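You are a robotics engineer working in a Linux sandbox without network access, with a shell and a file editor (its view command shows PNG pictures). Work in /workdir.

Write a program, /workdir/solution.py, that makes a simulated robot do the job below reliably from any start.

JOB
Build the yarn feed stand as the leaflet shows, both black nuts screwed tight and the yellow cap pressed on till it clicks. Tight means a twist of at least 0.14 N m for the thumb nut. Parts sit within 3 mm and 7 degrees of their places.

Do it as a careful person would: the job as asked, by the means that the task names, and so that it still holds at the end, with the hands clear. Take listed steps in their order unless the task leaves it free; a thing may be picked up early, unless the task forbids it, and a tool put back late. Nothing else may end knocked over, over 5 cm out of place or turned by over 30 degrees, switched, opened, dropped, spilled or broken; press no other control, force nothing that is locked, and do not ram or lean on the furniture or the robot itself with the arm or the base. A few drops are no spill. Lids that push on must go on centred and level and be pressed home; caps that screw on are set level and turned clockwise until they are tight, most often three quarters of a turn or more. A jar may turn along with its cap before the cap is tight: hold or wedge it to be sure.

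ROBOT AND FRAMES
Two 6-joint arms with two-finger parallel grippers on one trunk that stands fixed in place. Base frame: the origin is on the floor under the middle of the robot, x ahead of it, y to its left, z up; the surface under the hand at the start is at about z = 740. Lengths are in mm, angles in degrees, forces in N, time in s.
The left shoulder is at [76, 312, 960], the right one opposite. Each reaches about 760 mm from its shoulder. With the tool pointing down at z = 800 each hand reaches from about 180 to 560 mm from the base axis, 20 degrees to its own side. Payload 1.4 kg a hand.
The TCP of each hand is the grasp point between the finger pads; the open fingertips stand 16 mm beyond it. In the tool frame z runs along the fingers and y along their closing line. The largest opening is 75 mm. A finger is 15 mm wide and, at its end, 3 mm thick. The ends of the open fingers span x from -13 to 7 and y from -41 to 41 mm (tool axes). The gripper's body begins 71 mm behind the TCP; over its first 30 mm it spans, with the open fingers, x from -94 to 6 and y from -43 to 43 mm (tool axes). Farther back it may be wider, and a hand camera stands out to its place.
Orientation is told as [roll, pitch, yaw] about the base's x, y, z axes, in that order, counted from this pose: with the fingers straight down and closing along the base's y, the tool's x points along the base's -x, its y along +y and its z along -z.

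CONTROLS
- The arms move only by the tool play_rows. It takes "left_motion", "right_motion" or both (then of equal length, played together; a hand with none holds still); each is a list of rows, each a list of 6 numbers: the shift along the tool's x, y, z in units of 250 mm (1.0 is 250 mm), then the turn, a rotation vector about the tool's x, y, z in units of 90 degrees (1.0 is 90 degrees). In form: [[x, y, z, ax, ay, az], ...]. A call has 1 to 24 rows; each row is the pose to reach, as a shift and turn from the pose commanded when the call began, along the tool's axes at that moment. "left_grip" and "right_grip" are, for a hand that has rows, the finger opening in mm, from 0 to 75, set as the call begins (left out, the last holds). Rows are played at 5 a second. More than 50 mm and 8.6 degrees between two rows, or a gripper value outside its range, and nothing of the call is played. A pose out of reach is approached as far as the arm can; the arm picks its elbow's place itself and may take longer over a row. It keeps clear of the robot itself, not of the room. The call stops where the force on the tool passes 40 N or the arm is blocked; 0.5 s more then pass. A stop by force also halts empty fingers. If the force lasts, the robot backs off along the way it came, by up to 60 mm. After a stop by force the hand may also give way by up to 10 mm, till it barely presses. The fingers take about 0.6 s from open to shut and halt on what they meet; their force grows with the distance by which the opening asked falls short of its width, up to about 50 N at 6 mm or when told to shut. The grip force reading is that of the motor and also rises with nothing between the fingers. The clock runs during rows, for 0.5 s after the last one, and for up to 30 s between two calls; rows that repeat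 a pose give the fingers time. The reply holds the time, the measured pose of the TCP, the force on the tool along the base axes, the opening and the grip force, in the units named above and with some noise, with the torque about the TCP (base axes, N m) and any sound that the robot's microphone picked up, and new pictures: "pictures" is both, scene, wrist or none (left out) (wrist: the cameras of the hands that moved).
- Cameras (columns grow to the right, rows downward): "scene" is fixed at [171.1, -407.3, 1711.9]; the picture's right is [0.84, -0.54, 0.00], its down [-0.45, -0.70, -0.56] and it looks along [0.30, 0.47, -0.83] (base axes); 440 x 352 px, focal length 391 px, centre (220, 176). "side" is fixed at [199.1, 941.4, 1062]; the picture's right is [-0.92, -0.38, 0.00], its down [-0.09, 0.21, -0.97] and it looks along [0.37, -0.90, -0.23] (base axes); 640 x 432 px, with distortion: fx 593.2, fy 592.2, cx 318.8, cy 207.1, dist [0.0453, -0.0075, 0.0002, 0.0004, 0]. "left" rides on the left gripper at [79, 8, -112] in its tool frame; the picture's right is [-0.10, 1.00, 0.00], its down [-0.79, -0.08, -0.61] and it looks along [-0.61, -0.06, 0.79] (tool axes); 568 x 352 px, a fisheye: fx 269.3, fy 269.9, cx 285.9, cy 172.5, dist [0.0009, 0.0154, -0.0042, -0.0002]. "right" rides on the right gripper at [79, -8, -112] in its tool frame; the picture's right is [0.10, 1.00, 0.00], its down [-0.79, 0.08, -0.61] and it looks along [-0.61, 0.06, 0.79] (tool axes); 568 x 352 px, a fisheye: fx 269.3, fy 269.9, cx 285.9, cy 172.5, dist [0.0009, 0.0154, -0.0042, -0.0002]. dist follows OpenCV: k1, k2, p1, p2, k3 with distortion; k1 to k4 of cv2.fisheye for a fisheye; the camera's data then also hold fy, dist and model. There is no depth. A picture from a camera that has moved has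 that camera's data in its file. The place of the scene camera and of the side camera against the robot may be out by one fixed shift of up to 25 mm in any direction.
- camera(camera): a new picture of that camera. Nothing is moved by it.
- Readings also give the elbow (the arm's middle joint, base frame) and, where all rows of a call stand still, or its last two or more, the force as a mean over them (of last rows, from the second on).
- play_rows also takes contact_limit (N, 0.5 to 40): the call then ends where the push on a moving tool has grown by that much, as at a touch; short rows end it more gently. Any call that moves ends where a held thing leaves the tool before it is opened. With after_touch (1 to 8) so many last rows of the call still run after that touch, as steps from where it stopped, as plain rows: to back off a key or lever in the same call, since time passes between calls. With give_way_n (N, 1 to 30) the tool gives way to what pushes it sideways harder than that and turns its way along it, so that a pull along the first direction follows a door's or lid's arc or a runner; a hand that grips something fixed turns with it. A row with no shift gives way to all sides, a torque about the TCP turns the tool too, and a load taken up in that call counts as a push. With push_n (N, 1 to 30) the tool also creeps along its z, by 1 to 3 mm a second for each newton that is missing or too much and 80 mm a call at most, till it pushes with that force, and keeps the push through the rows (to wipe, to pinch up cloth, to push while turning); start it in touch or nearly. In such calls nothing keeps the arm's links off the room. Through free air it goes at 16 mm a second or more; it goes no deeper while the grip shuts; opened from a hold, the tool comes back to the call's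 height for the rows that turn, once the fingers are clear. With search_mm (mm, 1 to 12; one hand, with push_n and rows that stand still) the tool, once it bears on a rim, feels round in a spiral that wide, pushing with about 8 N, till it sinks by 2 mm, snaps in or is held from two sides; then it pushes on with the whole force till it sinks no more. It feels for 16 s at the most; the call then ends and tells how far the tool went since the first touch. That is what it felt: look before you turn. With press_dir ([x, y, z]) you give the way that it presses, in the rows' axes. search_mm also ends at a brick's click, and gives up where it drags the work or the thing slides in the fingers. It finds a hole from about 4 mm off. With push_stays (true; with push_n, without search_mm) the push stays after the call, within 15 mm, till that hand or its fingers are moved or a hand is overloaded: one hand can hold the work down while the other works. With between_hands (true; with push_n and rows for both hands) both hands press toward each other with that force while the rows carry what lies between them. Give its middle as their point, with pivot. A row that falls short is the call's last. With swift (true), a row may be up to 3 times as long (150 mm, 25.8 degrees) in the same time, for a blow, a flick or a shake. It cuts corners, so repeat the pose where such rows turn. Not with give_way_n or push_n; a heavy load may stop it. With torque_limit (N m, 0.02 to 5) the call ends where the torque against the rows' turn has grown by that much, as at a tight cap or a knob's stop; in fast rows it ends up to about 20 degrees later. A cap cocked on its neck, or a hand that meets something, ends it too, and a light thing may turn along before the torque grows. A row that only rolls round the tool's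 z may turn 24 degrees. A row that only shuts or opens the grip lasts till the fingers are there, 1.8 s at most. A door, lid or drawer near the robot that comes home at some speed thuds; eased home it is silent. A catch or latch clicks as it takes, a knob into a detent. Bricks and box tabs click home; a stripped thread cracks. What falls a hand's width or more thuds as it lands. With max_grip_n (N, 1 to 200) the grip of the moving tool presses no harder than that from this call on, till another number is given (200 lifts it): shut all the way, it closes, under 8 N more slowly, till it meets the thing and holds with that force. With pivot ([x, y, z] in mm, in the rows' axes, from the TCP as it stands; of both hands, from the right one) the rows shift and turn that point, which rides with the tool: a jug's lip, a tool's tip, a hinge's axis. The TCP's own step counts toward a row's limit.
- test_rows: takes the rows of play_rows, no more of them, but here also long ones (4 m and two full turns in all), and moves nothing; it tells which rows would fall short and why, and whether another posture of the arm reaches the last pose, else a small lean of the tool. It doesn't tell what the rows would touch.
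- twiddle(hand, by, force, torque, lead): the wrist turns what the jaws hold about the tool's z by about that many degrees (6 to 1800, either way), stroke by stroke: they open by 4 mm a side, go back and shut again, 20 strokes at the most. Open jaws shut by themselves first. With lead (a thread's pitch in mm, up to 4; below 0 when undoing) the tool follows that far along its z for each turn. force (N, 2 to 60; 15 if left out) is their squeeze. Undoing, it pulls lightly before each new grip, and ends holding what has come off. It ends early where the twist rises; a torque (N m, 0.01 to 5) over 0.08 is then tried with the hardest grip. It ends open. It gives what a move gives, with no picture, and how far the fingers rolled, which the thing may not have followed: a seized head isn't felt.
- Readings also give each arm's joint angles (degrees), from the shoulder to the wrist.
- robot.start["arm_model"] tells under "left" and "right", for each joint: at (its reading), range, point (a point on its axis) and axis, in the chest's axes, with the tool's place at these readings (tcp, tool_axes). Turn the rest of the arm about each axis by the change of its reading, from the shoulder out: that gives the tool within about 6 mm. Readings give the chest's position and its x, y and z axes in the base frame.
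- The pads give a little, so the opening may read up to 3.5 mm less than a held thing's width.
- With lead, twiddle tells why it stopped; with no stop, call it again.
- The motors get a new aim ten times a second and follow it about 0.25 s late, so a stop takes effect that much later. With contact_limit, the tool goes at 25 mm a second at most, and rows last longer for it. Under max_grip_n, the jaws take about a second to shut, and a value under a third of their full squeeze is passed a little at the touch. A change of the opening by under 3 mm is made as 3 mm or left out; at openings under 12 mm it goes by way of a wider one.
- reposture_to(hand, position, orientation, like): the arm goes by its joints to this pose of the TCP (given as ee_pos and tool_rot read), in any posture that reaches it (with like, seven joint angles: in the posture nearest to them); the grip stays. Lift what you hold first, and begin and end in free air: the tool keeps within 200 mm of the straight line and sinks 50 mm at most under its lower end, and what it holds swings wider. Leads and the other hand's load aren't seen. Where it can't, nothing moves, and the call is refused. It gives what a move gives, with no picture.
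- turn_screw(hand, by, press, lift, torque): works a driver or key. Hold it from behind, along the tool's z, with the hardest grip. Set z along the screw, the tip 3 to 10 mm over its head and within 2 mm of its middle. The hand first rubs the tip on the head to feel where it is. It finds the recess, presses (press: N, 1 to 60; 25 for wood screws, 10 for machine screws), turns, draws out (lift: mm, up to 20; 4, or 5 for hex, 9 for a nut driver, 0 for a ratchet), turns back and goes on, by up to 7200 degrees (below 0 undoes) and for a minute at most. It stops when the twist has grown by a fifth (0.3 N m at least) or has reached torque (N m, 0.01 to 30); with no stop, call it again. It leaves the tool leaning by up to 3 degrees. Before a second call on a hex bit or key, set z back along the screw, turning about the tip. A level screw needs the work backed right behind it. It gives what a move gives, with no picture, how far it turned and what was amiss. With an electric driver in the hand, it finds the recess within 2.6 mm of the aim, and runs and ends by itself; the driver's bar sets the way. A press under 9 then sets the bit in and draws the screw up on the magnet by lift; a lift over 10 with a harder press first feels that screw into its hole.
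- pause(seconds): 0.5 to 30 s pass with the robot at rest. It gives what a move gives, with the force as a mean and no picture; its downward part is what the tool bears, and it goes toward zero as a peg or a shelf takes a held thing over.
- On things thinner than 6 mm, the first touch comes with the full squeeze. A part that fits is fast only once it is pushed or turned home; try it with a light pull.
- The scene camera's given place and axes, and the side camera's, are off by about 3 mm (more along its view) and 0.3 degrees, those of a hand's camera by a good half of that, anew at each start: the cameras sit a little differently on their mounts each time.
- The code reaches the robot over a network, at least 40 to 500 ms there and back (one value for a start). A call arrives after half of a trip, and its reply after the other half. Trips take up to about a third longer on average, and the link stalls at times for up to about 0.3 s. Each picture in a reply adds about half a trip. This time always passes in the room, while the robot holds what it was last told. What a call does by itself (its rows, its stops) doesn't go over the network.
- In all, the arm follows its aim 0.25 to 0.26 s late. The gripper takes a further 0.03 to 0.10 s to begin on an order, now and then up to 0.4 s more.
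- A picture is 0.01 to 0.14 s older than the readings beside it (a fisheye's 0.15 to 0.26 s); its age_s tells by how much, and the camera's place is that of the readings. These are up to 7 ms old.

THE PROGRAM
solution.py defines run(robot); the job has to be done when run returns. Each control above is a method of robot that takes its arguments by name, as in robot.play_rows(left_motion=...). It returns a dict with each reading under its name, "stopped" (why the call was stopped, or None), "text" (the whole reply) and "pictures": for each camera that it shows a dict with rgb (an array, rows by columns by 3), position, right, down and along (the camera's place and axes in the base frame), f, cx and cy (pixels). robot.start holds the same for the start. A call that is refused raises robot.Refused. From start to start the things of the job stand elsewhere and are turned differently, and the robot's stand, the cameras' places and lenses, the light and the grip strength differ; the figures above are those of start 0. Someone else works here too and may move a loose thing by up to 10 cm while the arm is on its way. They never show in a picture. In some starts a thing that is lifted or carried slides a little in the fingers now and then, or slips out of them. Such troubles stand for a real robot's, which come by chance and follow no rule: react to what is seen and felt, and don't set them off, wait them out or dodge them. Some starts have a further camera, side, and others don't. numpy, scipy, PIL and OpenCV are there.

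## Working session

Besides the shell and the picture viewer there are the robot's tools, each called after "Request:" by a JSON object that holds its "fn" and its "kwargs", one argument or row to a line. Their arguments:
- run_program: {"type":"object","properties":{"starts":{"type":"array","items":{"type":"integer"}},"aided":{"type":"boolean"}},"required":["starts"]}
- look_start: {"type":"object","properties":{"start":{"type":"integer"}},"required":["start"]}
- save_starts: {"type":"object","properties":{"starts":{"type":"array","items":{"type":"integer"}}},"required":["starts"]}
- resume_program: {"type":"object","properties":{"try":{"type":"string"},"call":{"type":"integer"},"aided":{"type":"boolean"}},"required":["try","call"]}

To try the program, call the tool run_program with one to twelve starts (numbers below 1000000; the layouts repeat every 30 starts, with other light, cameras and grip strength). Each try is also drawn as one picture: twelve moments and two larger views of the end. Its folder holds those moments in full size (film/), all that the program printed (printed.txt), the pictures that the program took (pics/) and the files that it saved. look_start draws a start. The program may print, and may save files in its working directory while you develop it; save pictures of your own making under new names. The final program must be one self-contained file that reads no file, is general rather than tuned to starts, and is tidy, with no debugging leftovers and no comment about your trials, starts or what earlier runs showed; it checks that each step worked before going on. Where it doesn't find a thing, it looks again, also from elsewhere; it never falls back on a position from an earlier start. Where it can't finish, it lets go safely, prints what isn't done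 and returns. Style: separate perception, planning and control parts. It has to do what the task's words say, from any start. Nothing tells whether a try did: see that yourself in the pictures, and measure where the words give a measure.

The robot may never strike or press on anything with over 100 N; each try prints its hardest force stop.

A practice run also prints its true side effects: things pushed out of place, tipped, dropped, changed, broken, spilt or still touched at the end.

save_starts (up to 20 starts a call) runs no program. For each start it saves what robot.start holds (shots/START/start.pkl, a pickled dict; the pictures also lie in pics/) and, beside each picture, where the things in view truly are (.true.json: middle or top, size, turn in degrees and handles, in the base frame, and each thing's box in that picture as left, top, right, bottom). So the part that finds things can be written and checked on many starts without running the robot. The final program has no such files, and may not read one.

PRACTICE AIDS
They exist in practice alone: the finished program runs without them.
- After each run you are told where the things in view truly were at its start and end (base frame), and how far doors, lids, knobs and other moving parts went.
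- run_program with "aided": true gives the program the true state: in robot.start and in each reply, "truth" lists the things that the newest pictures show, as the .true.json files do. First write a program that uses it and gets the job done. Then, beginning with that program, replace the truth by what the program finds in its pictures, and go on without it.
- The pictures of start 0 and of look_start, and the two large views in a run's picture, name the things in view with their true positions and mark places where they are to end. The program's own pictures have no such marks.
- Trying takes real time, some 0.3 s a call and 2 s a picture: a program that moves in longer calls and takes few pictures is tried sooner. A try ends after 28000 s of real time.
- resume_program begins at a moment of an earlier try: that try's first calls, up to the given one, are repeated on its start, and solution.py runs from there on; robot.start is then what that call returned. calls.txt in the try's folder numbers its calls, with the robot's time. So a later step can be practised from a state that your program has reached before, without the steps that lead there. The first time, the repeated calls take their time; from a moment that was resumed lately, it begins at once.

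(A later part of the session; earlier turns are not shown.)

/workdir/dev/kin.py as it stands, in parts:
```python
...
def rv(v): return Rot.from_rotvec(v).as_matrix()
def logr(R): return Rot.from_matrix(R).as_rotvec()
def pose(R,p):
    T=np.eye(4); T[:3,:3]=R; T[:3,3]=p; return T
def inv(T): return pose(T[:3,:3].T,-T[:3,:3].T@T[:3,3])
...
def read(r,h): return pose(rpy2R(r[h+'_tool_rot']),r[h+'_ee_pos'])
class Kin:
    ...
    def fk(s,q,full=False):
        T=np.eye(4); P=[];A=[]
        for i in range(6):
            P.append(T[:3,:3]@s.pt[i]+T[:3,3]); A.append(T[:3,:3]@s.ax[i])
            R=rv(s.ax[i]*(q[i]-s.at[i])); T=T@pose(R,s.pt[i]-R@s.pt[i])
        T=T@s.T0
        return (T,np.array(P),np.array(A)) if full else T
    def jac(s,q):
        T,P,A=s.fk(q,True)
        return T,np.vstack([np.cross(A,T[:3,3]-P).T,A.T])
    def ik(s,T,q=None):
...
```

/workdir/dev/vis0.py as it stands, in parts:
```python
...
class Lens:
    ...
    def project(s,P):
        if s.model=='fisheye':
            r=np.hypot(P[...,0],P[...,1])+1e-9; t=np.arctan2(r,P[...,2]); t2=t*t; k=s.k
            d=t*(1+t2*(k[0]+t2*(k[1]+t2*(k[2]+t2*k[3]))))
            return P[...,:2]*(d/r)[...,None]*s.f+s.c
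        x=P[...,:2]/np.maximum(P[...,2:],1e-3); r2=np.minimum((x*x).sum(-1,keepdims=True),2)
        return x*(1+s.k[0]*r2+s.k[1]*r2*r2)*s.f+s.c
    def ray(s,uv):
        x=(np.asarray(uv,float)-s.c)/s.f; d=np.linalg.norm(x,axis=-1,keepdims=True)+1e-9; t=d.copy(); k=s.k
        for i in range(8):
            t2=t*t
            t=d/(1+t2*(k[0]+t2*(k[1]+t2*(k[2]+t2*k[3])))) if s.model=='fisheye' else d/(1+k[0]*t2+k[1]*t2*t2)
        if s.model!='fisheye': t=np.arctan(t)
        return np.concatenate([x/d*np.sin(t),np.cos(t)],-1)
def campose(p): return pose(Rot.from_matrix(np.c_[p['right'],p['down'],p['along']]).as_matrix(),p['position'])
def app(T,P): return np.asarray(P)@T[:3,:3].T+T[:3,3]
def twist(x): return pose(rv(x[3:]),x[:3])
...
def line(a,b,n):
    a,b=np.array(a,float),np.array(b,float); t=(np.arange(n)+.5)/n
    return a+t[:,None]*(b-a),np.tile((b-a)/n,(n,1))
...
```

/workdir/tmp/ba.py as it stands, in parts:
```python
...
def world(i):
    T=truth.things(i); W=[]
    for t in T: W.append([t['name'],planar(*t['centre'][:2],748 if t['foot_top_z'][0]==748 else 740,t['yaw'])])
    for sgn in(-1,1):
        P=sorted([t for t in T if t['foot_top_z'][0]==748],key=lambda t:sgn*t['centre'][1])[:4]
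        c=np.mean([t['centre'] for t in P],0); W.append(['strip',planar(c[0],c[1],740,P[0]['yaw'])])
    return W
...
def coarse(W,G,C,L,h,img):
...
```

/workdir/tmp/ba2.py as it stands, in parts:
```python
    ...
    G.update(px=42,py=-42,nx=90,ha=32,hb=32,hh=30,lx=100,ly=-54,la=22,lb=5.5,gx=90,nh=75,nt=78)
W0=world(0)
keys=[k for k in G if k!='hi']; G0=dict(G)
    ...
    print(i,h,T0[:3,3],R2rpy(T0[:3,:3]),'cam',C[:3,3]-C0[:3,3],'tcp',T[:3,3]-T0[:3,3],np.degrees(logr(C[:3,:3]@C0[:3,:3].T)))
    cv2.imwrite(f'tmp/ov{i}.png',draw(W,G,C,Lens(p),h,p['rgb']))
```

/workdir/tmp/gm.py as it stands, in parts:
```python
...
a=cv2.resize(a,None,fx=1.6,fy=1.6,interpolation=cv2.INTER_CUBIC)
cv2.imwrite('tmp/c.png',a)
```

Request:
{"fn": "run_program", "kwargs": {
  "starts": [20,11]
}}

```text
start 20: the program ran to its end; ended at 139 s after 92 calls; force stops 0; side effects: none; picture: runs/006_start20/film.png
truly, at the start (base frame, mm): feed stand base middle [504.0, 31.0, 779.0], turned -96.0 degrees; tension disc middle [433.0, 344.0, 752.0], turned -77.0 degrees; wax ring middle [458.0, 237.0, 754.0], turned -77.0 degrees; brass weight middle [420.0, 398.0, 753.0], turned -77.0 degrees; cone seat middle [548.0, 221.0, 745.0], turned -75.0 degrees; yarn cone middle [697.0, -225.0, 785.0], turned -80.0 degrees; tension disc middle [455.0, -266.0, 752.0], turned -75.0 degrees; wax ring middle [428.0, -160.0, 754.0], turned -75.0 degrees; brass weight middle [469.0, -320.0, 753.0], turned -75.0 degrees; cone seat middle [646.0, -90.0, 745.0], turned -90.0 degrees; yarn cone middle [664.0, 240.0, 785.0], turned -105.0 degrees; square mast middle [747.0, -110.0, 837.0], turned -107.0 degrees; guide bar middle [569.0, 394.0, 747.0], turned -96.0 degrees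; thumb nut middle [445.0, 291.0, 754.0], turned -77.0 degrees; thumb nut middle [441.0, -213.0, 754.0], turned -75.0 degrees; mast cap middle [583.0, -264.0, 748.0], turned -122.0 degrees
truly, at the end (base frame, mm): feed stand base middle [504.0, 31.0, 779.0], turned -96.0 degrees; tension disc middle [433.0, 344.0, 752.0], turned -77.0 degrees; wax ring middle [458.0, 237.0, 754.0], turned -77.0 degrees; brass weight middle [420.0, 398.0, 753.0], turned -77.0 degrees; cone seat middle [548.0, 221.0, 745.0], turned -75.0 degrees; yarn cone middle [697.0, -225.0, 785.0], turned -80.0 degrees; tension disc middle [455.0, -266.0, 752.0], turned -75.0 degrees; wax ring middle [428.0, -160.0, 754.0], turned -75.0 degrees; brass weight middle [469.0, -320.0, 753.0], turned -75.0 degrees; cone seat middle [646.0, -90.0, 745.0], turned -90.0 degrees; yarn cone middle [664.0, 240.0, 785.0], turned -105.0 degrees; square mast middle [747.0, -110.0, 837.0], turned -107.0 degrees; guide bar middle [569.0, 394.0, 747.0], turned -96.0 degrees; thumb nut middle [445.0, 291.0, 754.0], turned -77.0 degrees; thumb nut middle [441.0, -213.0, 754.0], turned -75.0 degrees; mast cap middle [583.0, -264.0, 748.0], turned -122.0 degrees

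start 11: the program ran to its end; ended at 131 s after 92 calls; force stops 0; side effects: none; picture: runs/006_start11/film.png
truly, at the start (base frame, mm): feed stand base middle [501.0, 22.0, 779.0], turned -90.0 degrees; tension disc middle [444.0, 309.0, 752.0], turned -97.0 degrees; wax ring middle [430.0, 200.0, 754.0], turned -97.0 degrees; brass weight middle [451.0, 363.0, 753.0], turned -97.0 degrees; cone seat middle [554.0, 204.0, 745.0], turned -80.0 degrees; yarn cone middle [696.0, -178.0, 785.0], turned -122.0 degrees; tension disc middle [367.0, -254.0, 752.0], turned -94.0 degrees; wax ring middle [374.0, -144.0, 754.0], turned -94.0 degrees; brass weight middle [363.0, -309.0, 753.0], turned -94.0 degrees; cone seat middle [602.0, -179.0, 745.0], turned -98.0 degrees; yarn cone middle [637.0, 261.0, 785.0], turned -105.0 degrees; square mast middle [707.0, -50.0, 837.0], turned -102.0 degrees; guide bar middle [590.0, 410.0, 747.0], turned -116.0 degrees; thumb nut middle [437.0, 254.0, 754.0], turned -97.0 degrees; thumb nut middle [370.0, -199.0, 754.0], turned -94.0 degrees; mast cap middle [442.0, -191.0, 748.0], turned -66.0 degrees
truly, at the end (base frame, mm): feed stand base middle [501.0, 22.0, 779.0], turned -90.0 degrees; tension disc middle [444.0, 309.0, 752.0], turned -97.0 degrees; wax ring middle [430.0, 200.0, 754.0], turned -97.0 degrees; brass weight middle [451.0, 363.0, 753.0], turned -97.0 degrees; cone seat middle [554.0, 204.0, 745.0], turned -80.0 degrees; yarn cone middle [696.0, -178.0, 785.0], turned -122.0 degrees; tension disc middle [367.0, -254.0, 752.0], turned -94.0 degrees; wax ring middle [374.0, -144.0, 754.0], turned -94.0 degrees; brass weight middle [363.0, -309.0, 753.0], turned -94.0 degrees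; cone seat middle [602.0, -179.0, 745.0], turned -98.0 degrees; yarn cone middle [637.0, 261.0, 785.0], turned -105.0 degrees; square mast middle [707.0, -50.0, 837.0], turned -102.0 degrees; guide bar middle [590.0, 410.0, 747.0], turned -116.0 degrees; thumb nut middle [437.0, 254.0, 754.0], turned -97.0 degrees; thumb nut middle [370.0, -199.0, 754.0], turned -94.0 degrees; mast cap middle [442.0, -191.0, 748.0], turned -66.0 degrees
```

```bash
cd /workdir && cat > tmp/ba3.py <<'E'
from ba import *
run,st=sys.argv[1],int(sys.argv[2])
_,G,_=pickle.load(open('tmp/ba1.pkl','rb'))
G.update(qz=12,q1=8.5,qt=17,mp=2.5)
S,LOG=pickle.load(open(run+'/log.pkl','rb'))
W=world(st); V=[]
for tag,h,T,r in LOG:
    if tag=='grip' and r[h+'_gripper_width']<70: continue
    p=r['pictures'][h]; L=Lens(p); C0=campose(p)
    Tt=read(r,h); C0=pose(rv(Tt[:3,1]*np.radians(3)),[0,0,0])@pose(np.eye(3),-C0[:3,3])@C0; C0[:3,3]=p['position']
    C=coarse(W,G,C0,L,h,p['rgb'].astype(np.float32)); r['tag']=tag; r['cmd']=T
    V.append([h,r,C])
pickle.dump((W,G,V),open(f'tmp/bb{st}.pkl','wb'))
E
sed -e 's/^W0=world(0)/st=int(sys.argv[2]); W0=world(st)/' -e "s#^pickle.dump.*#pickle.dump((W,G,V),open(f'tmp/bc{st}.pkl','wb'))#" -e 's/^for R_,sig,free in .*/for R_,sig,free in [(7,5,0),(5,3,0),(4,2,0),(3,2,0)]+[(3,1.5,1)]*2+[(2,1,1)]*3: refit(R_,sig,free)/' -e '/^    print(i,h,T0/d' -e "s#tmp/ov{i}#tmp/ov{st}_{i}#" tmp/ba2.py > tmp/ba4.py
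for s in 20 11; do (python3 tmp/ba3.py runs/006_start$s $s && python3 tmp/ba4.py tmp/bb$s.pkl $s | tail -2 > tmp/o$s.txt) & done; wait; cat tmp/o20.txt tmp/o11.txt
cat > tmp/a5.py <<'E'
from ba import *
for st in(20,11):
  W,G,V=pickle.load(open(f'tmp/bc{st}.pkl','rb'))
  S=pickle.load(open(f'shots/{st}/start.pkl','rb'))
  K={h:Kin(S,h) for h in('left','right')}
  for h,r,C in V:
    if st==11 and h=='right': continue
    p=r['pictures'][h]; C0=campose(p); T0=read(r,h); T=C@inv(C0)@T0
    q=np.radians(np.array(r[h+'_joint angles'])[K[h].k]); qc,_=K[h].ik(r['cmd'],q)
    F,J=K[h].jac(q); e=np.r_[T[:3,3]-T0[:3,3],logr(T[:3,:3]@T0[:3,:3].T)]
    print(h[0],'%6s'%r['tag'],np.degrees(q).round(0),'e',e[:3].round(1),np.degrees(e[3:]).round(1),'err',np.degrees(np.linalg.solve(J,e)).round(1),'dq',np.degrees(q-qc).round(1))
E
python3 tmp/a5.py | sed 's/  */ /g'
```

```text
2 0.19541382789611816 45685
{'pa': 129.92, 'pb': 74.36, 'pt': 12.52, 'px': 44.98, 'py': -39.64, 'cr': 10.6, 'ch': 25.25, 'sr': 3.89, 'sh': 54.41, 'tr': 3.12, 'th': 67.66, 'nx': 90.22, 'ny': 35.39, 'nr': 3.88, 'nh': 76.66, 'nt': 78.44, 'ntr': 2.52, 'ky': 35.48, 'ka': 16.06, 'kh': 43.24, 'ki': 8.99, 'lx': 100.2, 'ly': -53.29, 'la': 24.83, 'lb': 4.86, 'dr': 17.11, 'dh': 8.84, 'di': 3.85, 'wr': 15.06, 'wh': 11.73, 'wi': 3.79, 'br': 12.87, 'bh': 9.6, 'bi': 3.84, 'ur': 12.65, 'uh': 11.51, 'ui': 2.68, 'er': 26.87, 'eh': 9.53, 'ei': 3.81, 'sa': 109.99, 'sb': 25.72, 'st': 7.19, 'ga': 105.14, 'gb': 11.87, 'gh': 12.05, 'gi': 5.43, 'gx': 89.72, 'gr': 6.51, 'gs': 2.47, 'c0': 26.52, 'c1': 18.69, 'cz': 79.98, 'ct': 10.99, 'ctz': 88.94, 'ci': 4.59, 'q0': 10.87, 'qz': 12.2, 'q1': 7.07, 'qt': 16.43, 'ma': 9.0, 'mz': 158.64, 'mb': 4.65, 'mt': 171.72, 'mp': 1.39, 'mh': 182.57, 'ha': 34.62, 'hb': 35.41, 'hh': 30.57, 'hi': 9.5}
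2 0.16577838361263275 42891
{'pa': 129.92, 'pb': 74.43, 'pt': 12.5, 'px': 45.08, 'py': -39.62, 'cr': 10.57, 'ch': 25.32, 'sr': 3.88, 'sh': 53.47, 'tr': 3.24, 'th': 67.53, 'nx': 90.2, 'ny': 35.46, 'nr': 3.92, 'nh': 76.55, 'nt': 78.46, 'ntr': 2.51, 'ky': 35.5, 'ka': 16.06, 'kh': 43.31, 'ki': 9.02, 'lx': 100.69, 'ly': -53.33, 'la': 25.04, 'lb': 4.87, 'dr': 17.12, 'dh': 8.8, 'di': 3.94, 'wr': 15.03, 'wh': 11.77, 'wi': 3.92, 'br': 12.97, 'bh': 9.75, 'bi': 3.98, 'ur': 12.71, 'uh': 11.51, 'ui': 2.77, 'er': 26.8, 'eh': 9.7, 'ei': 3.85, 'sa': 110.04, 'sb': 25.59, 'st': 7.34, 'ga': 105.39, 'gb': 11.82, 'gh': 12.14, 'gi': 5.32, 'gx': 89.67, 'gr': 6.61, 'gs': 2.2, 'c0': 26.66, 'c1': 18.8, 'cz': 80.19, 'ct': 10.98, 'ctz': 89.13, 'ci': 4.64, 'q0': 10.88, 'qz': 12.38, 'q1': 6.96, 'qt': 16.65, 'ma': 9.05, 'mz': 159.09, 'mb': 4.78, 'mt': 172.26, 'mp': 2.64, 'mh': 182.71, 'ha': 34.73, 'hb': 35.31, 'hh': 30.66, 'hi': 9.5}
l go [29. 42. 71. 52. 90. 1.] e [ 4.2 4.4 -6. ] [1.7 1.4 2.2] err [-0.4 2.9 -3.7 2.9 1.3 1.5] dq [ 0. -1.6 1.6 -0.9 -0.3 -0.2]
l app1 [29. 42. 69. 52. 90. 1.] e [ 4.6 4.7 -5.9] [1.7 1.4 2.2] err [-0.4 2.9 -3.8 3. 1.3 1.5] dq [-0.3 -1.5 0.2 -0.3 -0.6 -0.4]
l relax [29. 42. 69. 52. 90. 1.] e [ 4. 4.4 -6.7] [1.8 1.5 2.2] err [-0.4 2.9 -3.7 3. 1.4 1.5] dq [-0.1 0. -0.1 -0. -0.1 -0.1]
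l app-1 [30. 44. 71. 53. 91. 2.] e [ 2.9 2.9 -6.6] [2.1 1.4 1.9] err [-0.1 3. -3.8 3. 1.5 1.6] dq [0.5 0.8 1.4 0.3 0.7 0.8]
l relax [30. 44. 71. 53. 91. 2.] e [ 3.3 3.6 -6.3] [1.9 1.3 2. ] err [-0.2 2.9 -3.7 2.9 1.4 1.5] dq [ 0.1 0. -0. 0. -0. -0. ]
l sh [30. 45. 71. 53. 91. 2.] e [ 3.5 3.5 -5.3] [2. 1.2 2. ] err [-0.2 2.8 -3.7 3. 1.4 1.5] dq [ 0.1 -2. 0.6 -0.1 0. 0. ]
l go [30. 45. 78. 14. 89. -1.] e [ 4. 2.9 -11.3] [1.2 2.3 2.1] err [-0.2 2.9 -3.9 3.5 1.2 1.5] dq [ 0.1 1.6 -0.9 1.1 0.6 0.8]
l app1 [30. 43. 79. 11. 88. -2.] e [ 5.3 4.1 -10.1] [1. 2.3 2.1] err [-0.4 2.7 -3.8 3.5 1.1 1.4] dq [-0.3 -0.4 -0. -1.4 -0.6 -0.5]
l relax [29. 43. 80. 11. 88. -2.] e [ 4.8 3.7 -10.4] [1. 2.3 2.1] err [-0.3 2.7 -3.8 3.5 1.1 1.4] dq [-0.1 -0.1 0.1 0. -0.1 -0.1]
l app-1 [30. 43. 81. 13. 89. -1.] e [ 3.2 1.7 -10.3] [1.2 2.2 2. ] err [-0.1 2.8 -3.8 3.5 1.2 1.5] dq [0.4 0.1 1.2 0.8 0.6 0.7]
l relax [30. 43. 81. 13. 89. -1.] e [ 4.1 2.5 -10.1] [1.1 2.2 2. ] err [-0.2 2.8 -3.9 3.5 1.2 1.4] dq [ 0.1 0.1 -0. 0. 0.1 0.1]
l sh [30. 45. 81. 13. 89. -1.] e [ 3.9 2.6 -9.1] [1.2 2. 2. ] err [-0.2 2.7 -3.8 3.4 1.2 1.4] dq [ 0.1 -1. 0.1 -0.1 0. 0.1]
l pose [11. 27. 99. 49. 91. 10.] e [ 3. 1.8 -4.7] [1.4 1.6 1.9] err [-0. 2.5 -2.4 1.8 1.2 1.8] dq [-0.1 1.1 -0.6 -0.4 -0.3 -0.8]
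l pose [ 13. 17. 121. 38. 91. 12.] e [ 3.3 3.6 -4.5] [1.4 1.6 2.1] err [-0.4 2.5 -2. 1.4 1.2 1.6] dq [-0.5 1.1 -0.7 0.4 -0.5 -0.8]
l pose [ 3. 38. 71. 44. 91. 3.] e [ 2.5 -0.9 -6.1] [0.2 2. 2. ] err [ 0.3 2.9 -3.9 3.1 1.1 2. ] dq [ 0.3 -1.4 0.8 -0.9 0.2 0.6]
l pose [14. 34. 72. 42. 92. 3.] e [ 2.9 -0. -8.2] [0.5 2.2 1.9] err [ 0.1 3.1 -3.9 3.1 1. 1.7] dq [ 0.2 1.4 0.1 1.1 -0.6 -0.1]
l pose [31. 32. 68. 45. 88. -2.] e [ 4.1 2.5 -8.8] [1.4 1.9 2.3] err [-0.2 2.9 -3.5 2.9 1.4 1.6] dq [ 0.3 -0.7 1.5 -0.8 0.6 0.9]
l pose [17. 29. 87. 51. 96. 26.] e [ 2.9 2. -5.5] [1.3 1.5 1.8] err [-0. 2.5 -2.6 2.1 1.2 1.6] dq [ 0.2 1.2 -0.5 -0.7 -0.6 -0.8]
l grip [ 5. 1. 135. 44. 90. 5.] e [ 3.4 1.1 -3.6] [1.4 1.4 1.8] err [ 0.2 2.8 -1.5 0.4 1.2 2. ] dq [ 0.4 1.1 -0.5 0.2 0.4 0.5]
r go [35. 52. 53. 59. 91. 6.] e [-0.8 -0.4 -1.8] [-2.3 -0.7 -2.6] err [ 0.8 0.8 -1.2 1.2 3.2 2.7] dq [-0.3 -0.7 0.5 -0.8 -0.6 -0.5]
r app1 [35. 52. 51. 60. 91. 6.] e [-0.1 -0.9 -1.7] [-2.3 -0.6 -2.7] err [ 0.7 1. -1.5 1.4 3.1 2.7] dq [-0.3 -0.7 -0.8 -0.5 -0.5 -0.5]
r relax [35. 52. 51. 60. 91. 6.] e [-0.5 -0.8 -2.4] [-2.4 -0.6 -2.8] err [ 0.8 1. -1.3 1.3 3.2 2.7] dq [0. 0. 0. 0. 0. 0.]
r app-1 [36. 54. 52. 60. 92. 7.] e [-2. 0.7 -2.4] [-2.6 -0.9 -2.4] err [ 1.1 0.9 -1.2 1.2 3.3 2.8] dq [0.3 1. 0.1 0.5 0.5 0.5]
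r relax [36. 54. 52. 60. 92. 7.] e [-1.3 0.3 -1.9] [-2.5 -0.9 -2.4] err [ 1. 0.9 -1.3 1.2 3.2 2.7] dq [ 0.1 0.1 -0. 0. 0.1 0. ]
r sh [36. 56. 53. 60. 92. 7.] e [-1.5 0.9 -1. ] [-2.6 -1. -2.3] err [ 1. 1. -1.6 1.5 3.3 2.8] dq [ 0. -1. 0.3 -0.1 0.1 0. ]
r go [36. 53. 64. 20. 92. 3.] e [-2.8 2.4 -6.1] [-1.1 0.7 -3.2] err [ 1. 1.3 -1.6 1.7 3.2 2.7] dq [ 0.1 2.3 -1.4 1.3 0. 0.5]
r app1 [35. 51. 65. 18. 92. 2.] e [-0.7 0.3 -4.7] [-0.8 0.8 -3.4] err [ 0.7 1.1 -1.6 1.6 3.2 2.7] dq [-0.5 -0.4 -0.2 -1.3 -0.9 -0.8]
r relax [35. 51. 65. 18. 92. 2.] e [-1.6 1.5 -5.4] [-0.9 0.8 -3.4] err [ 0.9 1.2 -1.6 1.7 3.3 2.8] dq [-0.1 0. -0. 0. 0. -0.1]
r app-1 [36. 52. 66. 20. 93. 3.] e [-2.9 2.3 -5.3] [-1.1 0.6 -3.2] err [ 1.1 1.1 -1.4 1.6 3.3 2.7] dq [0.1 0.5 0.9 1.2 0.3 0.3]
r relax [36. 52. 66. 20. 93. 3.] e [-2.5 2.2 -4.8] [-1.1 0.5 -3.1] err [ 1. 1.1 -1.4 1.5 3.2 2.7] dq [-0. -0. 0. -0. -0. 0.1]
r sh [36. 53. 66. 20. 93. 3.] e [-2.2 1.8 -3.7] [-1.1 0.4 -3.2] err [ 0.9 1. -1.4 1.6 3.2 2.7] dq [ 0.1 -1.4 0.1 0. 0.1 0.1]
r pose [19. 30. 94. 51. 92. 18.] e [ 0.8 0. -1.6] [-3.1 -0.5 -1.9] err [ 1.1 0.7 -0.8 0.7 3.3 2.8] dq [-0.2 1.1 -0.5 -0.1 0.4 -0.9]
r pose [ 23. 21. 116. 40. 92. 22.] e [ 2.1 -2.1 -0.5] [-3.1 -0.5 -2.1] err [ 0.9 0.8 -1. 1.1 3.2 2.8] dq [-0.7 1.4 -0.9 1.2 0.1 -1.1]
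r pose [10. 40. 68. 46. 94. 9.] e [-1. 4.7 -2.8] [-1.6 0.4 -2.8] err [ 1.3 0.8 -0.9 1. 3.1 3.1] dq [ 0.2 -1.3 0.7 -0.6 -0.5 0.6]
r pose [21. 38. 65. 45. 96. 9.] e [-1.4 3.4 -4. ] [-1.4 0.4 -2.9] err [ 1.1 1.2 -1.4 1.4 3.1 2.9] dq [ 0.2 1.3 0.7 0.7 -0.6 0.3]
r pose [37. 42. 49. 53. 92. 2.] e [-1.7 1. -3.5] [-1.4 -0. -3.3] err [ 1. 0.8 -0.8 1. 3.4 2.8] dq [ 0. -1. -0.1 -0.1 0.3 0.4]
r pose [25. 35. 79. 55. 98. 33.] e [ 0.2 1.6 -2.1] [-2.5 -0.7 -2.2] err [ 1.2 0.8 -0.9 0.9 3.2 2.8] dq [ 0.2 1.7 -0.7 -0.4 -0.4 -0.7]
r grip [ 19. 4. 133. 44. 90. 19.] e [ 3.1 -1.7 0.6] [-3.2 -0.4 -1.6] err [ 1.2 0.9 -1.2 1. 3.1 2.9] dq [ 0. 0.8 -0.2 0.1 0.5 0.2]
l go [29. 42. 70. 52. 90. 1.] e [ 0.7 3.2 -5.7] [0.4 0.6 0.1] err [-0.4 0.8 -0.1 0.1 0. -0.3] dq [-0.3 -1.1 0.4 -0.1 -0.6 -0.7]
l app1 [29. 42. 69. 52. 90. 1.] e [ 1.2 3.8 -6. ] [0.4 0.6 0.2] err [-0.4 0.8 -0.1 0. -0. -0.2] dq [-0.3 -1.1 -0.6 -0.5 -0.4 -0.3]
l relax [29. 42. 69. 52. 90. 1.] e [ 0.8 3.6 -6.6] [0.5 0.7 0.2] err [-0.4 0.9 -0.1 0. 0.1 -0.2] dq [-0.1 -0.1 -0.1 0. -0.1 0. ]
l app-1 [30. 44. 70. 53. 91. 2.] e [-0.4 2.1 -6.7] [ 0.7 0.7 -0. ] err [-0.1 0.9 -0.1 0.1 0.2 -0.2] dq [0.3 0.8 0.6 0.8 0.5 0.2]
l relax [30. 44. 70. 53. 91. 2.] e [-0.1 2.2 -6.4] [0.6 0.6 0. ] err [-0.2 0.9 -0.1 0.1 0.1 -0.2] dq [ 0.1 0. -0. -0.1 0. 0.1]
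l sh [30. 46. 70. 53. 91. 2.] e [ 0.3 2.2 -5.7] [0.5 0.6 0. ] err [-0.2 0.9 -0.3 0.1 0.1 -0.2] dq [ 0.1 -0.9 -0. -0.1 0.1 0.1]
l go [30. 44. 79. 13. 89. -1.] e [ 1.9 3.4 -9.2] [0.8 0.8 0.1] err [-0.4 1.4 -0.9 0.6 0. -0.4] dq [ 0.1 1.2 -0.6 0.8 0.6 0.4]
l app1 [29. 42. 79. 12. 88. -2.] e [ 2.9 3.3 -7.4] [0.9 0.9 0. ] err [-0.4 1.4 -1.5 1.2 -0. -0.5] dq [-0.5 -0.6 -0.6 -0.9 -0.5 -0.5]
l relax [29. 42. 79. 12. 88. -2.] e [ 1.9 2.7 -8. ] [0.9 0.9 0. ] err [-0.3 1.4 -1.3 1.1 0.1 -0.4] dq [-0.2 0. -0. 0.1 -0.1 -0. ]
l app-1 [30. 44. 81. 13. 89. -1.] e [ 0.3 1.7 -9. ] [ 0.8 0.8 -0.1] err [-0.1 1.3 -0.8 0.6 0. -0.4] dq [0.3 1. 1.2 0.5 0.5 0.3]
l relax [30. 44. 81. 13. 89. -1.] e [ 1. 2.2 -8.2] [ 0.7 0.7 -0.1] err [-0.2 1.3 -0.8 0.6 -0. -0.4] dq [ 0.1 0. -0. 0. 0.1 0.1]
l sh [30. 46. 81. 13. 89. -1.] e [ 1.4 2.2 -7.5] [ 0.7 0.7 -0.1] err [-0.2 1.3 -1. 0.7 -0.1 -0.4] dq [ 0.1 -1.5 0.1 -0.1 0.1 0.1]
l pose [10. 27. 99. 49. 91. 10.] e [-0.3 1.2 -4.7] [-0.1 0.7 0.1] err [-0.3 0.9 -0.1 -0.1 -0.2 -0.2] dq [-0.3 1.2 -0.6 -0.4 -0.3 -0.8]
l pose [ 13. 16. 122. 38. 91. 12.] e [ 0.1 2.3 -3.8] [-0. 0.7 0.3] err [-0.5 1. -0.2 -0.1 -0.2 -0.2] dq [-0.6 0.7 -0.2 0.7 -0.4 -0.7]
l pose [ 3. 38. 71. 44. 91. 3.] e [ 0.3 -0.1 -5. ] [-0.2 0.7 -0.1] err [-0.1 0.9 -0.5 0.3 -0.3 -0.1] dq [ 0.4 -1.2 0.7 -1. 0.2 0.4]
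l pose [14. 33. 71. 41. 92. 3.] e [ 0.1 0.8 -6.3] [ 0.1 1. -0.2] err [-0.2 1. -0.5 0.5 -0.3 -0.2] dq [ 0.3 1.1 -0.6 0.5 -0.6 -0.1]
l pose [31. 32. 68. 44. 88. -3.] e [ 0.9 2. -6.9] [0.8 0.7 0.1] err [-0.1 0.9 -0.3 0.4 0.3 -0.2] dq [-0.2 -0.7 2. -1.4 0.1 0.5]
l pose [17. 29. 86. 51. 96. 26.] e [-0.7 0.8 -5.1] [ 0.1 0.8 -0.1] err [-0.1 0.8 -0. 0. -0.2 -0.2] dq [-0. 1.3 -1.2 -0.2 -0.6 -0.8]
l grip [ 5. 0. 136. 44. 90. 6.] e [ 0.5 0.5 -3.5] [-0.1 0.4 0.1] err [-0.2 1. 0. -0.6 -0.1 -0.2] dq [ 0.3 0.3 -0.1 0.2 0.5 0.6]
```

```bash
cd /workdir && cat > tmp/f1.py <<'E'
from ba import *
S,LOG=pickle.load(open('runs/006_start20/log.pkl','rb'))
ims=[]
for tag,h,T,r in LOG:
    if tag=='grip' and h=='left':
        print(r[h+'_gripper_width'])
        im=(255*(r['pictures'][h]['rgb'][100:340,110:480,::-1]/255)**.6).astype(np.uint8)
        im=cv2.resize(im,None,fx=2.5,fy=2.5,interpolation=cv2.INTER_CUBIC)
        for x in range(120,480,40): cv2.line(im,(int((x-110+.5)*2.5),0),(int((x-110+.5)*2.5),12),(0,0,255)); cv2.putText(im,str(x),(int((x-110)*2.5)-12,25),0,.4,(0,0,255))
        for y in range(120,340,20): cv2.line(im,(0,int((y-100+.5)*2.5)),(12,int((y-100+.5)*2.5)),(0,0,255)); cv2.putText(im,str(y),(14,int((y-100)*2.5)+4),0,.4,(0,0,255))
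        ims.append(im)
cv2.imwrite('tmp/c.png',np.vstack([np.hstack(ims[:2]),np.hstack(ims[2:])]))
E
python3 tmp/f1.py
```

```text
49.9
25.0
0.0
74.9
```

View /workdir/tmp/c.png

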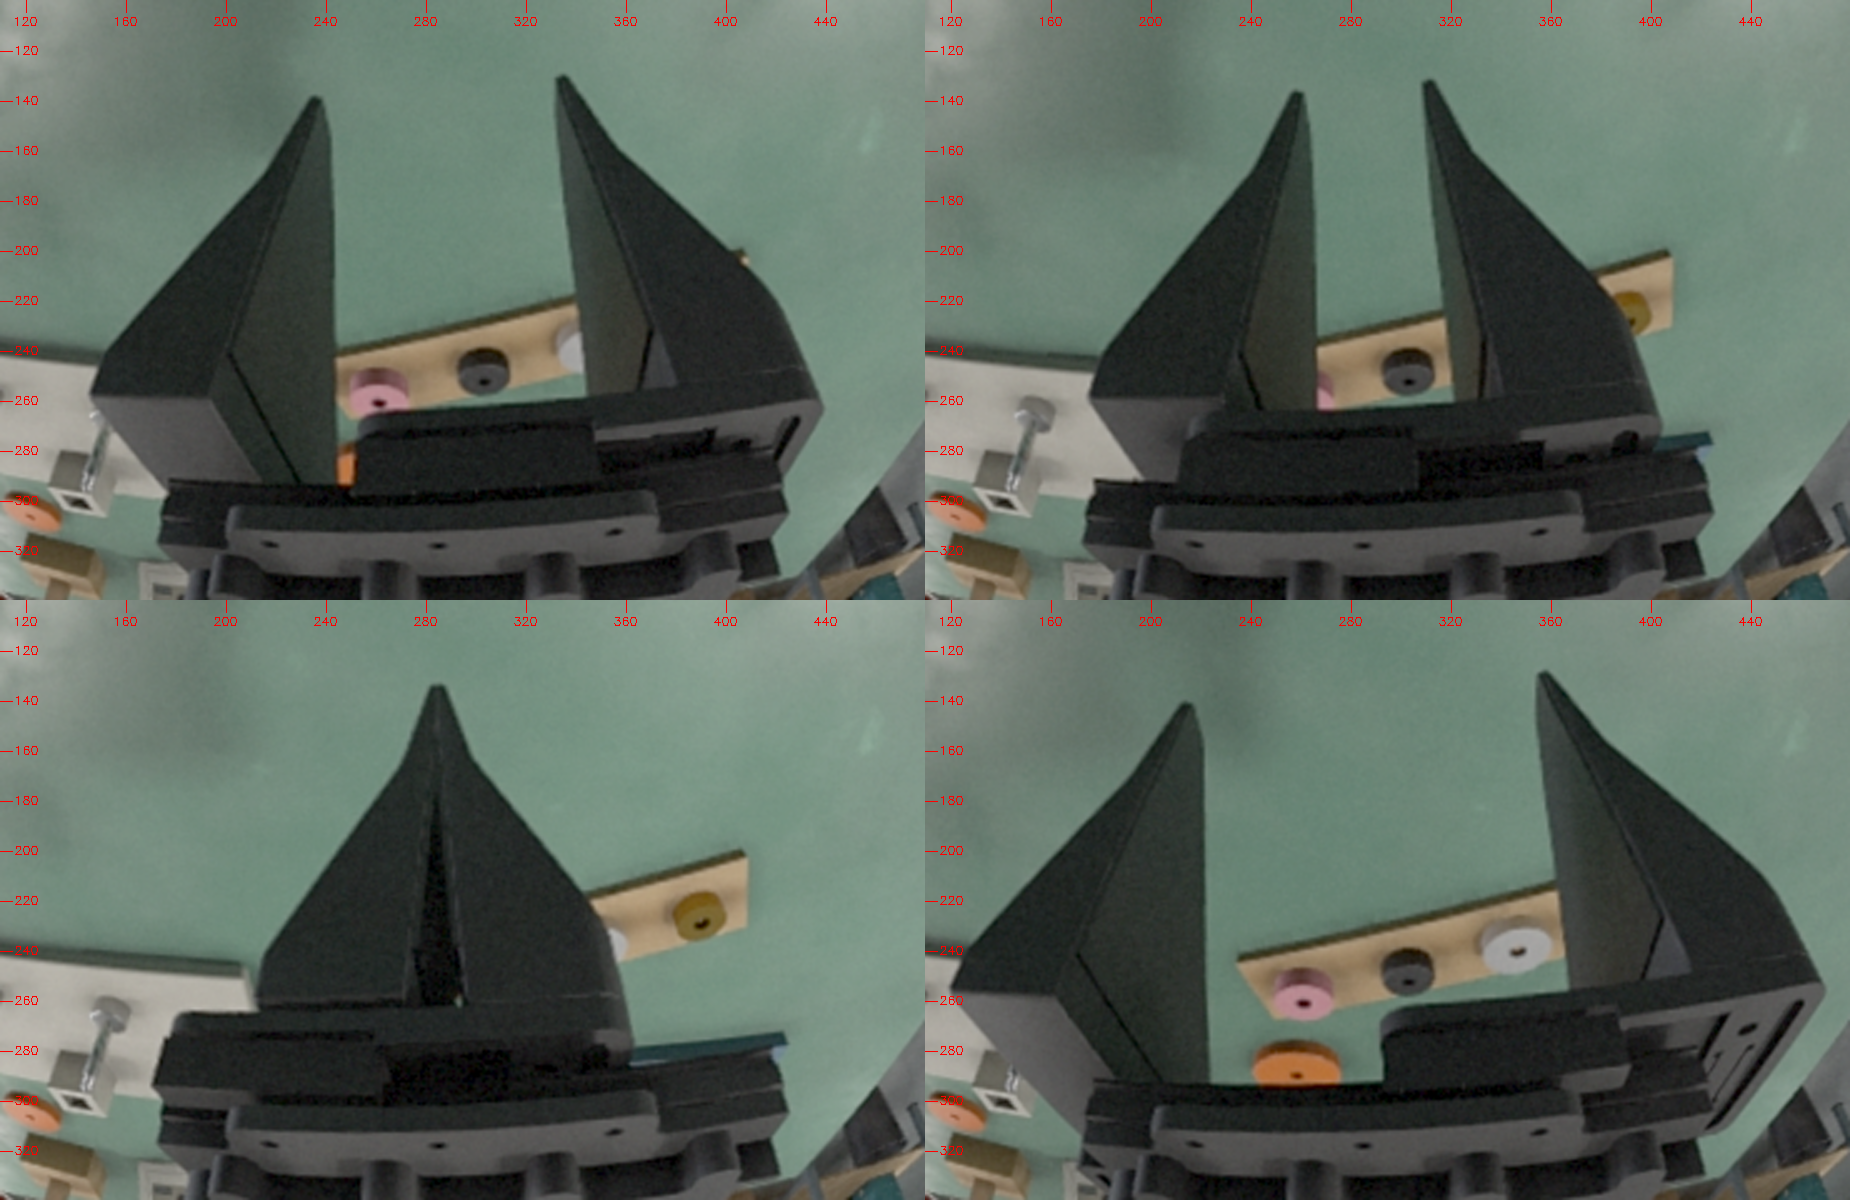

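```bash
cd /workdir && cat > tmp/f2.py <<'E'
from ba import *
from scipy.optimize import least_squares
S,LOG=pickle.load(open('runs/006_start20/log.pkl','rb'))
X=[inv(read(r,h))@campose(r['pictures'][h]) for tag,h,T,r in LOG if h=='left']; X=np.mean(X,0); L=Lens(LOG[0][3]['pictures']['left']); print(X)
def tri(s,obs):
    f=lambda p: np.concatenate([L.project(app(inv(X),[p[0],s*(p[1]+w/2),p[2]]))-uv for w,uv in obs])
    r=least_squares(f,[0,0,0]); print(r.x,np.abs(r.fun).max())
tri(-1,[(75,(215,141)),(50,(236,138.5)),(25,(259,136)),(0,(283.5,134))])
tri(1,[(75,(357,128.5)),(50,(334.5,130)),(25,(311,132)),(0,(286,134))])
tri(-1,[(75,(120.5,255)),(50,(146,258)),(25,(175.5,259)),(0,(212,260))])
tri(-1,[(75,(162,258)),(50,(193,259)),(25,(228,259))])
tri(1,[(75,(469,255)),(50,(439,262)),(25,(404,270))])
tri(1,[(75,(382,156)),(50,(356,158)),(25,(329,161)),(0,(298,163))])
tri(1,[(75,(446,210)),(50,(417,215)),(25,(384,218))])
tri(-1,[(75,(171,241)),(50,(202,241)),(25,(236,240))])
tri(1,[(75,(292,267)),(50,(252,269)),(25,(215,269))])
# far edge on the pad plane
for uv in[(220,150),(221,160),(222,200),(223,250),(224,290)]:
    d=X[:3,:3]@L.ray(uv); t=(-37.5-X[1,3])/d[1]; print(uv,X[:3,3]+t*d)
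E
python3 tmp/f2.py; python3 -c "
import cv2,numpy as np
a=cv2.imread('runs/003_start0/pics/000_side.png')[0:230,330:640]
import pickle
b=pickle.load(open('shots/6/start.pkl','rb'))['pictures']['side']['rgb'][0:230,290:600,::-1]
cv2.imwrite('tmp/c.png',cv2.resize((255*(np.hstack([a,b])/255)**.6).astype(np.uint8),None,fx=2.5,fy=2.5,interpolation=cv2.INTER_CUBIC))"
```

```text
[[  -0.1    -0.79   -0.61   78.7 ]
 [   1.     -0.08   -0.06    7.57]
 [   0.     -0.61    0.79 -113.34]
 [   0.      0.      0.      1.  ]]
[9.28 0.76 9.55] 0.5505221422810678
[9.55 1.07 9.07] 0.5900908663972473
[  9.67  23.27 -66.3 ] 1.3124345021737156
[  7.19   6.01 -64.44] 0.19121234857203717
[  5.99  24.88 -72.47] 1.335892553366648
[ 10.45   6.55 -18.69] 1.3690758285512743
[  9.45  22.33 -53.56] 0.6279057906376977
[  8.37   3.83 -57.5 ] 0.19984084086476628
[  6.67 -35.12 -68.05] 0.2810473817842194
(220, 150) [  1.44 -37.5   12.2 ]
(221, 160) [ -3.47 -37.5    9.3 ]
(222, 200) [-18.65 -37.5   -7.53]
(223, 250) [-34.88 -37.5  -29.71]
(224, 290) [-46.46 -37.5  -48.04]
```

View /workdir/tmp/c.png

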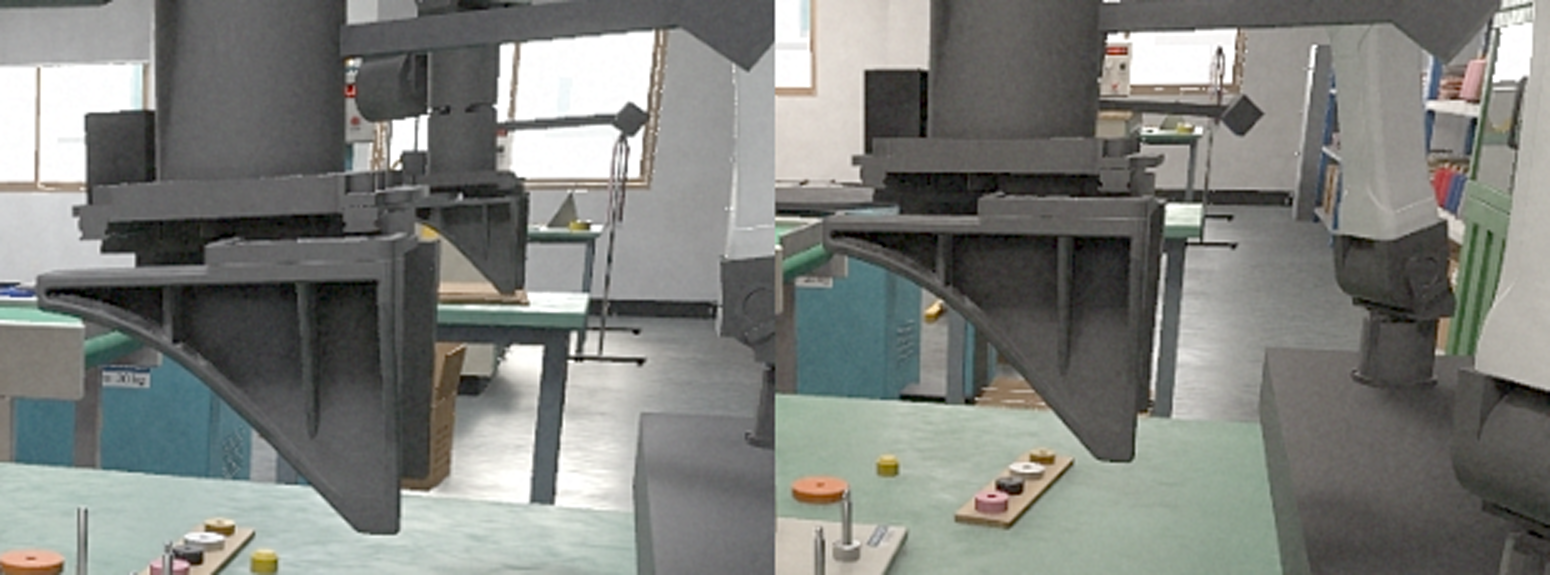

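```bash
cd /workdir && cat > tmp/a6.py <<'E'
from ba import *
from scipy.optimize import least_squares
def grav(K,q):
    T,P,A=K.fk(q,True)
    pts=[((P[1]+P[2])/2,1.2,2),((P[2]+P[3])/2,1.0,3),(P[3],.4,3),(P[4],.4,4),(app(T,[-40,0,-110]),.9,6)]
    return np.array([sum(-m*9.81e-3*np.cross(A[j],p-P[j])[2] for p,m,k in pts if j<k) for j in range(6)])
for st in(20,11):
  W,G,V=pickle.load(open(f'tmp/bc{st}.pkl','rb'))
  S=pickle.load(open(f'shots/{st}/start.pkl','rb'))
  for h in('left','right'):
    K=Kin(S,h); D=[]
    for hh,r,C in V:
        if hh!=h: continue
        p=r['pictures'][h]; C0=campose(p); T0=read(r,h)
        q=np.radians(np.array(r[h+'_joint angles'])[K.k]); qc,_=K.ik(r['cmd'],q)
        D.append((q,q-qc,T0,inv(T0)@C0,C,grav(K,q)))
    for name,sd in(('off+mount',[3]*6+[0]*6+[0]*6+[2]*3+[.2]*3+[0]*3),('+sag',[3]*6+[0,.5,.5,1,1,1]+[0]*6+[2]*3+[.2]*3+[0]*3),('+dq',[3]*6+[0,.5,.5,1,1,1]+[.5]*6+[2]*3+[.2]*3+[0]*3),('+base',[3]*6+[0,.5,.5,1,1,1]+[.5]*6+[2]*3+[.2]*3+[3]*3)):
        sd=np.array(sd,float)
        def f(z,raw=False):
            x=z*sd; o=[]
            for q,dq,T0,X,C,g in D:
                H=pose(np.eye(3),x[24:27])@K.fk(q+np.radians(x[:6]+x[6:12]*g)+x[12:18]*dq)@inv(K.fk(q))@T0@X@twist(np.r_[x[18:21],np.radians(x[21:24])])
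                a,b=H@inv(X),C@inv(X)
                o.append(np.r_[a[:3,3]-b[:3,3],np.degrees(logr(a[:3,:3]@b[:3,:3].T))])
            return np.array(o) if raw else np.r_[(np.array(o)/[.5,.5,.5,.1,.1,.1]).ravel(),z]
        r=least_squares(f,np.zeros(27)); x=r.x*sd
        print(st,h,name,'rms',f(r.x,True).std(0))
        if name=='+dq': print('   off',x[:6],'sag',x[6:12],'dq',x[12:18],'mount',x[18:24])
print(D[0][-1],D[6][-1])
E
python3 tmp/a6.py | sed 's/  */ /g'
```

```text
20 left off+mount rms [0.79 1.73 1.17 0.13 0.21 0.15]
20 left +sag rms [0.71 1.74 0.93 0.16 0.1 0.15]
20 left +dq rms [0.62 1.42 0.76 0.16 0.08 0.12]
 off [-0.26 1.31 -1.16 1.62 1.3 1.52] sag [ 0. 0.03 -0.15 0.77 0.27 -0. ] dq [0.59 0.07 0.03 0. 0.2 0.11] mount [-0.34 -0.27 3.72 0.48 -0.08 -0.06]
20 left +base rms [0.29 0.41 0.33 0.13 0.04 0.12]
20 right off+mount rms [0.77 1.16 0.78 0.1 0.15 0.11]
20 right +sag rms [0.75 1.15 0.71 0.09 0.09 0.11]
20 right +dq rms [0.63 0.68 0.45 0.05 0.07 0.08]
 off [ 0.87 0.79 -1.33 0.98 3.13 2.66] sag [ 0. 0.01 -0.01 0.44 0.21 -0.03] dq [0.55 0.06 0.02 0.06 0.19 0.16] mount [ 0.96 -1.07 -0.12 0.26 -0.04 -0.04]
20 right +base rms [0.37 0.5 0.26 0.05 0.07 0.08]
11 left off+mount rms [0.69 0.96 0.73 0.17 0.16 0.15]
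11 left +sag rms [0.57 0.97 0.63 0.15 0.07 0.15]
11 left +dq rms [0.41 0.59 0.42 0.14 0.05 0.11]
 off [-0.3 0.28 -0.2 0.15 -0.1 -0.3 ] sag [-0. 0.04 -0.08 0.56 0.36 0.02] dq [0.44 0.06 0.04 0.01 0.17 0.09] mount [-0.42 -2.85 1.13 0.34 0.03 0.03]
11 left +base rms [0.36 0.54 0.38 0.15 0.06 0.11]
11 right off+mount rms [0.66 0.97 0.65 0.17 0.13 0.2 ]
11 right +sag rms [0.65 0.97 0.56 0.14 0.09 0.19]
11 right +dq rms [0.54 0.85 0.29 0.12 0.06 0.15]
 off [-0.3 -0.33 0.86 -0.01 -0.15 -0.06] sag [ 0. 0.07 -0.2 0.48 1.26 0.07] dq [ 0.67 0.06 0.04 0.03 0.22 -0.06] mount [ 0.25 0.86 -5.32 -0.11 0.09 0.06]
11 right +base rms [0.53 0.81 0.28 0.12 0.07 0.16]
[ 0. 12.59 5.92 0.48 -0.01 -0. ] [ 0. 13.16 6.37 1.07 -0.02 -0. ]
```

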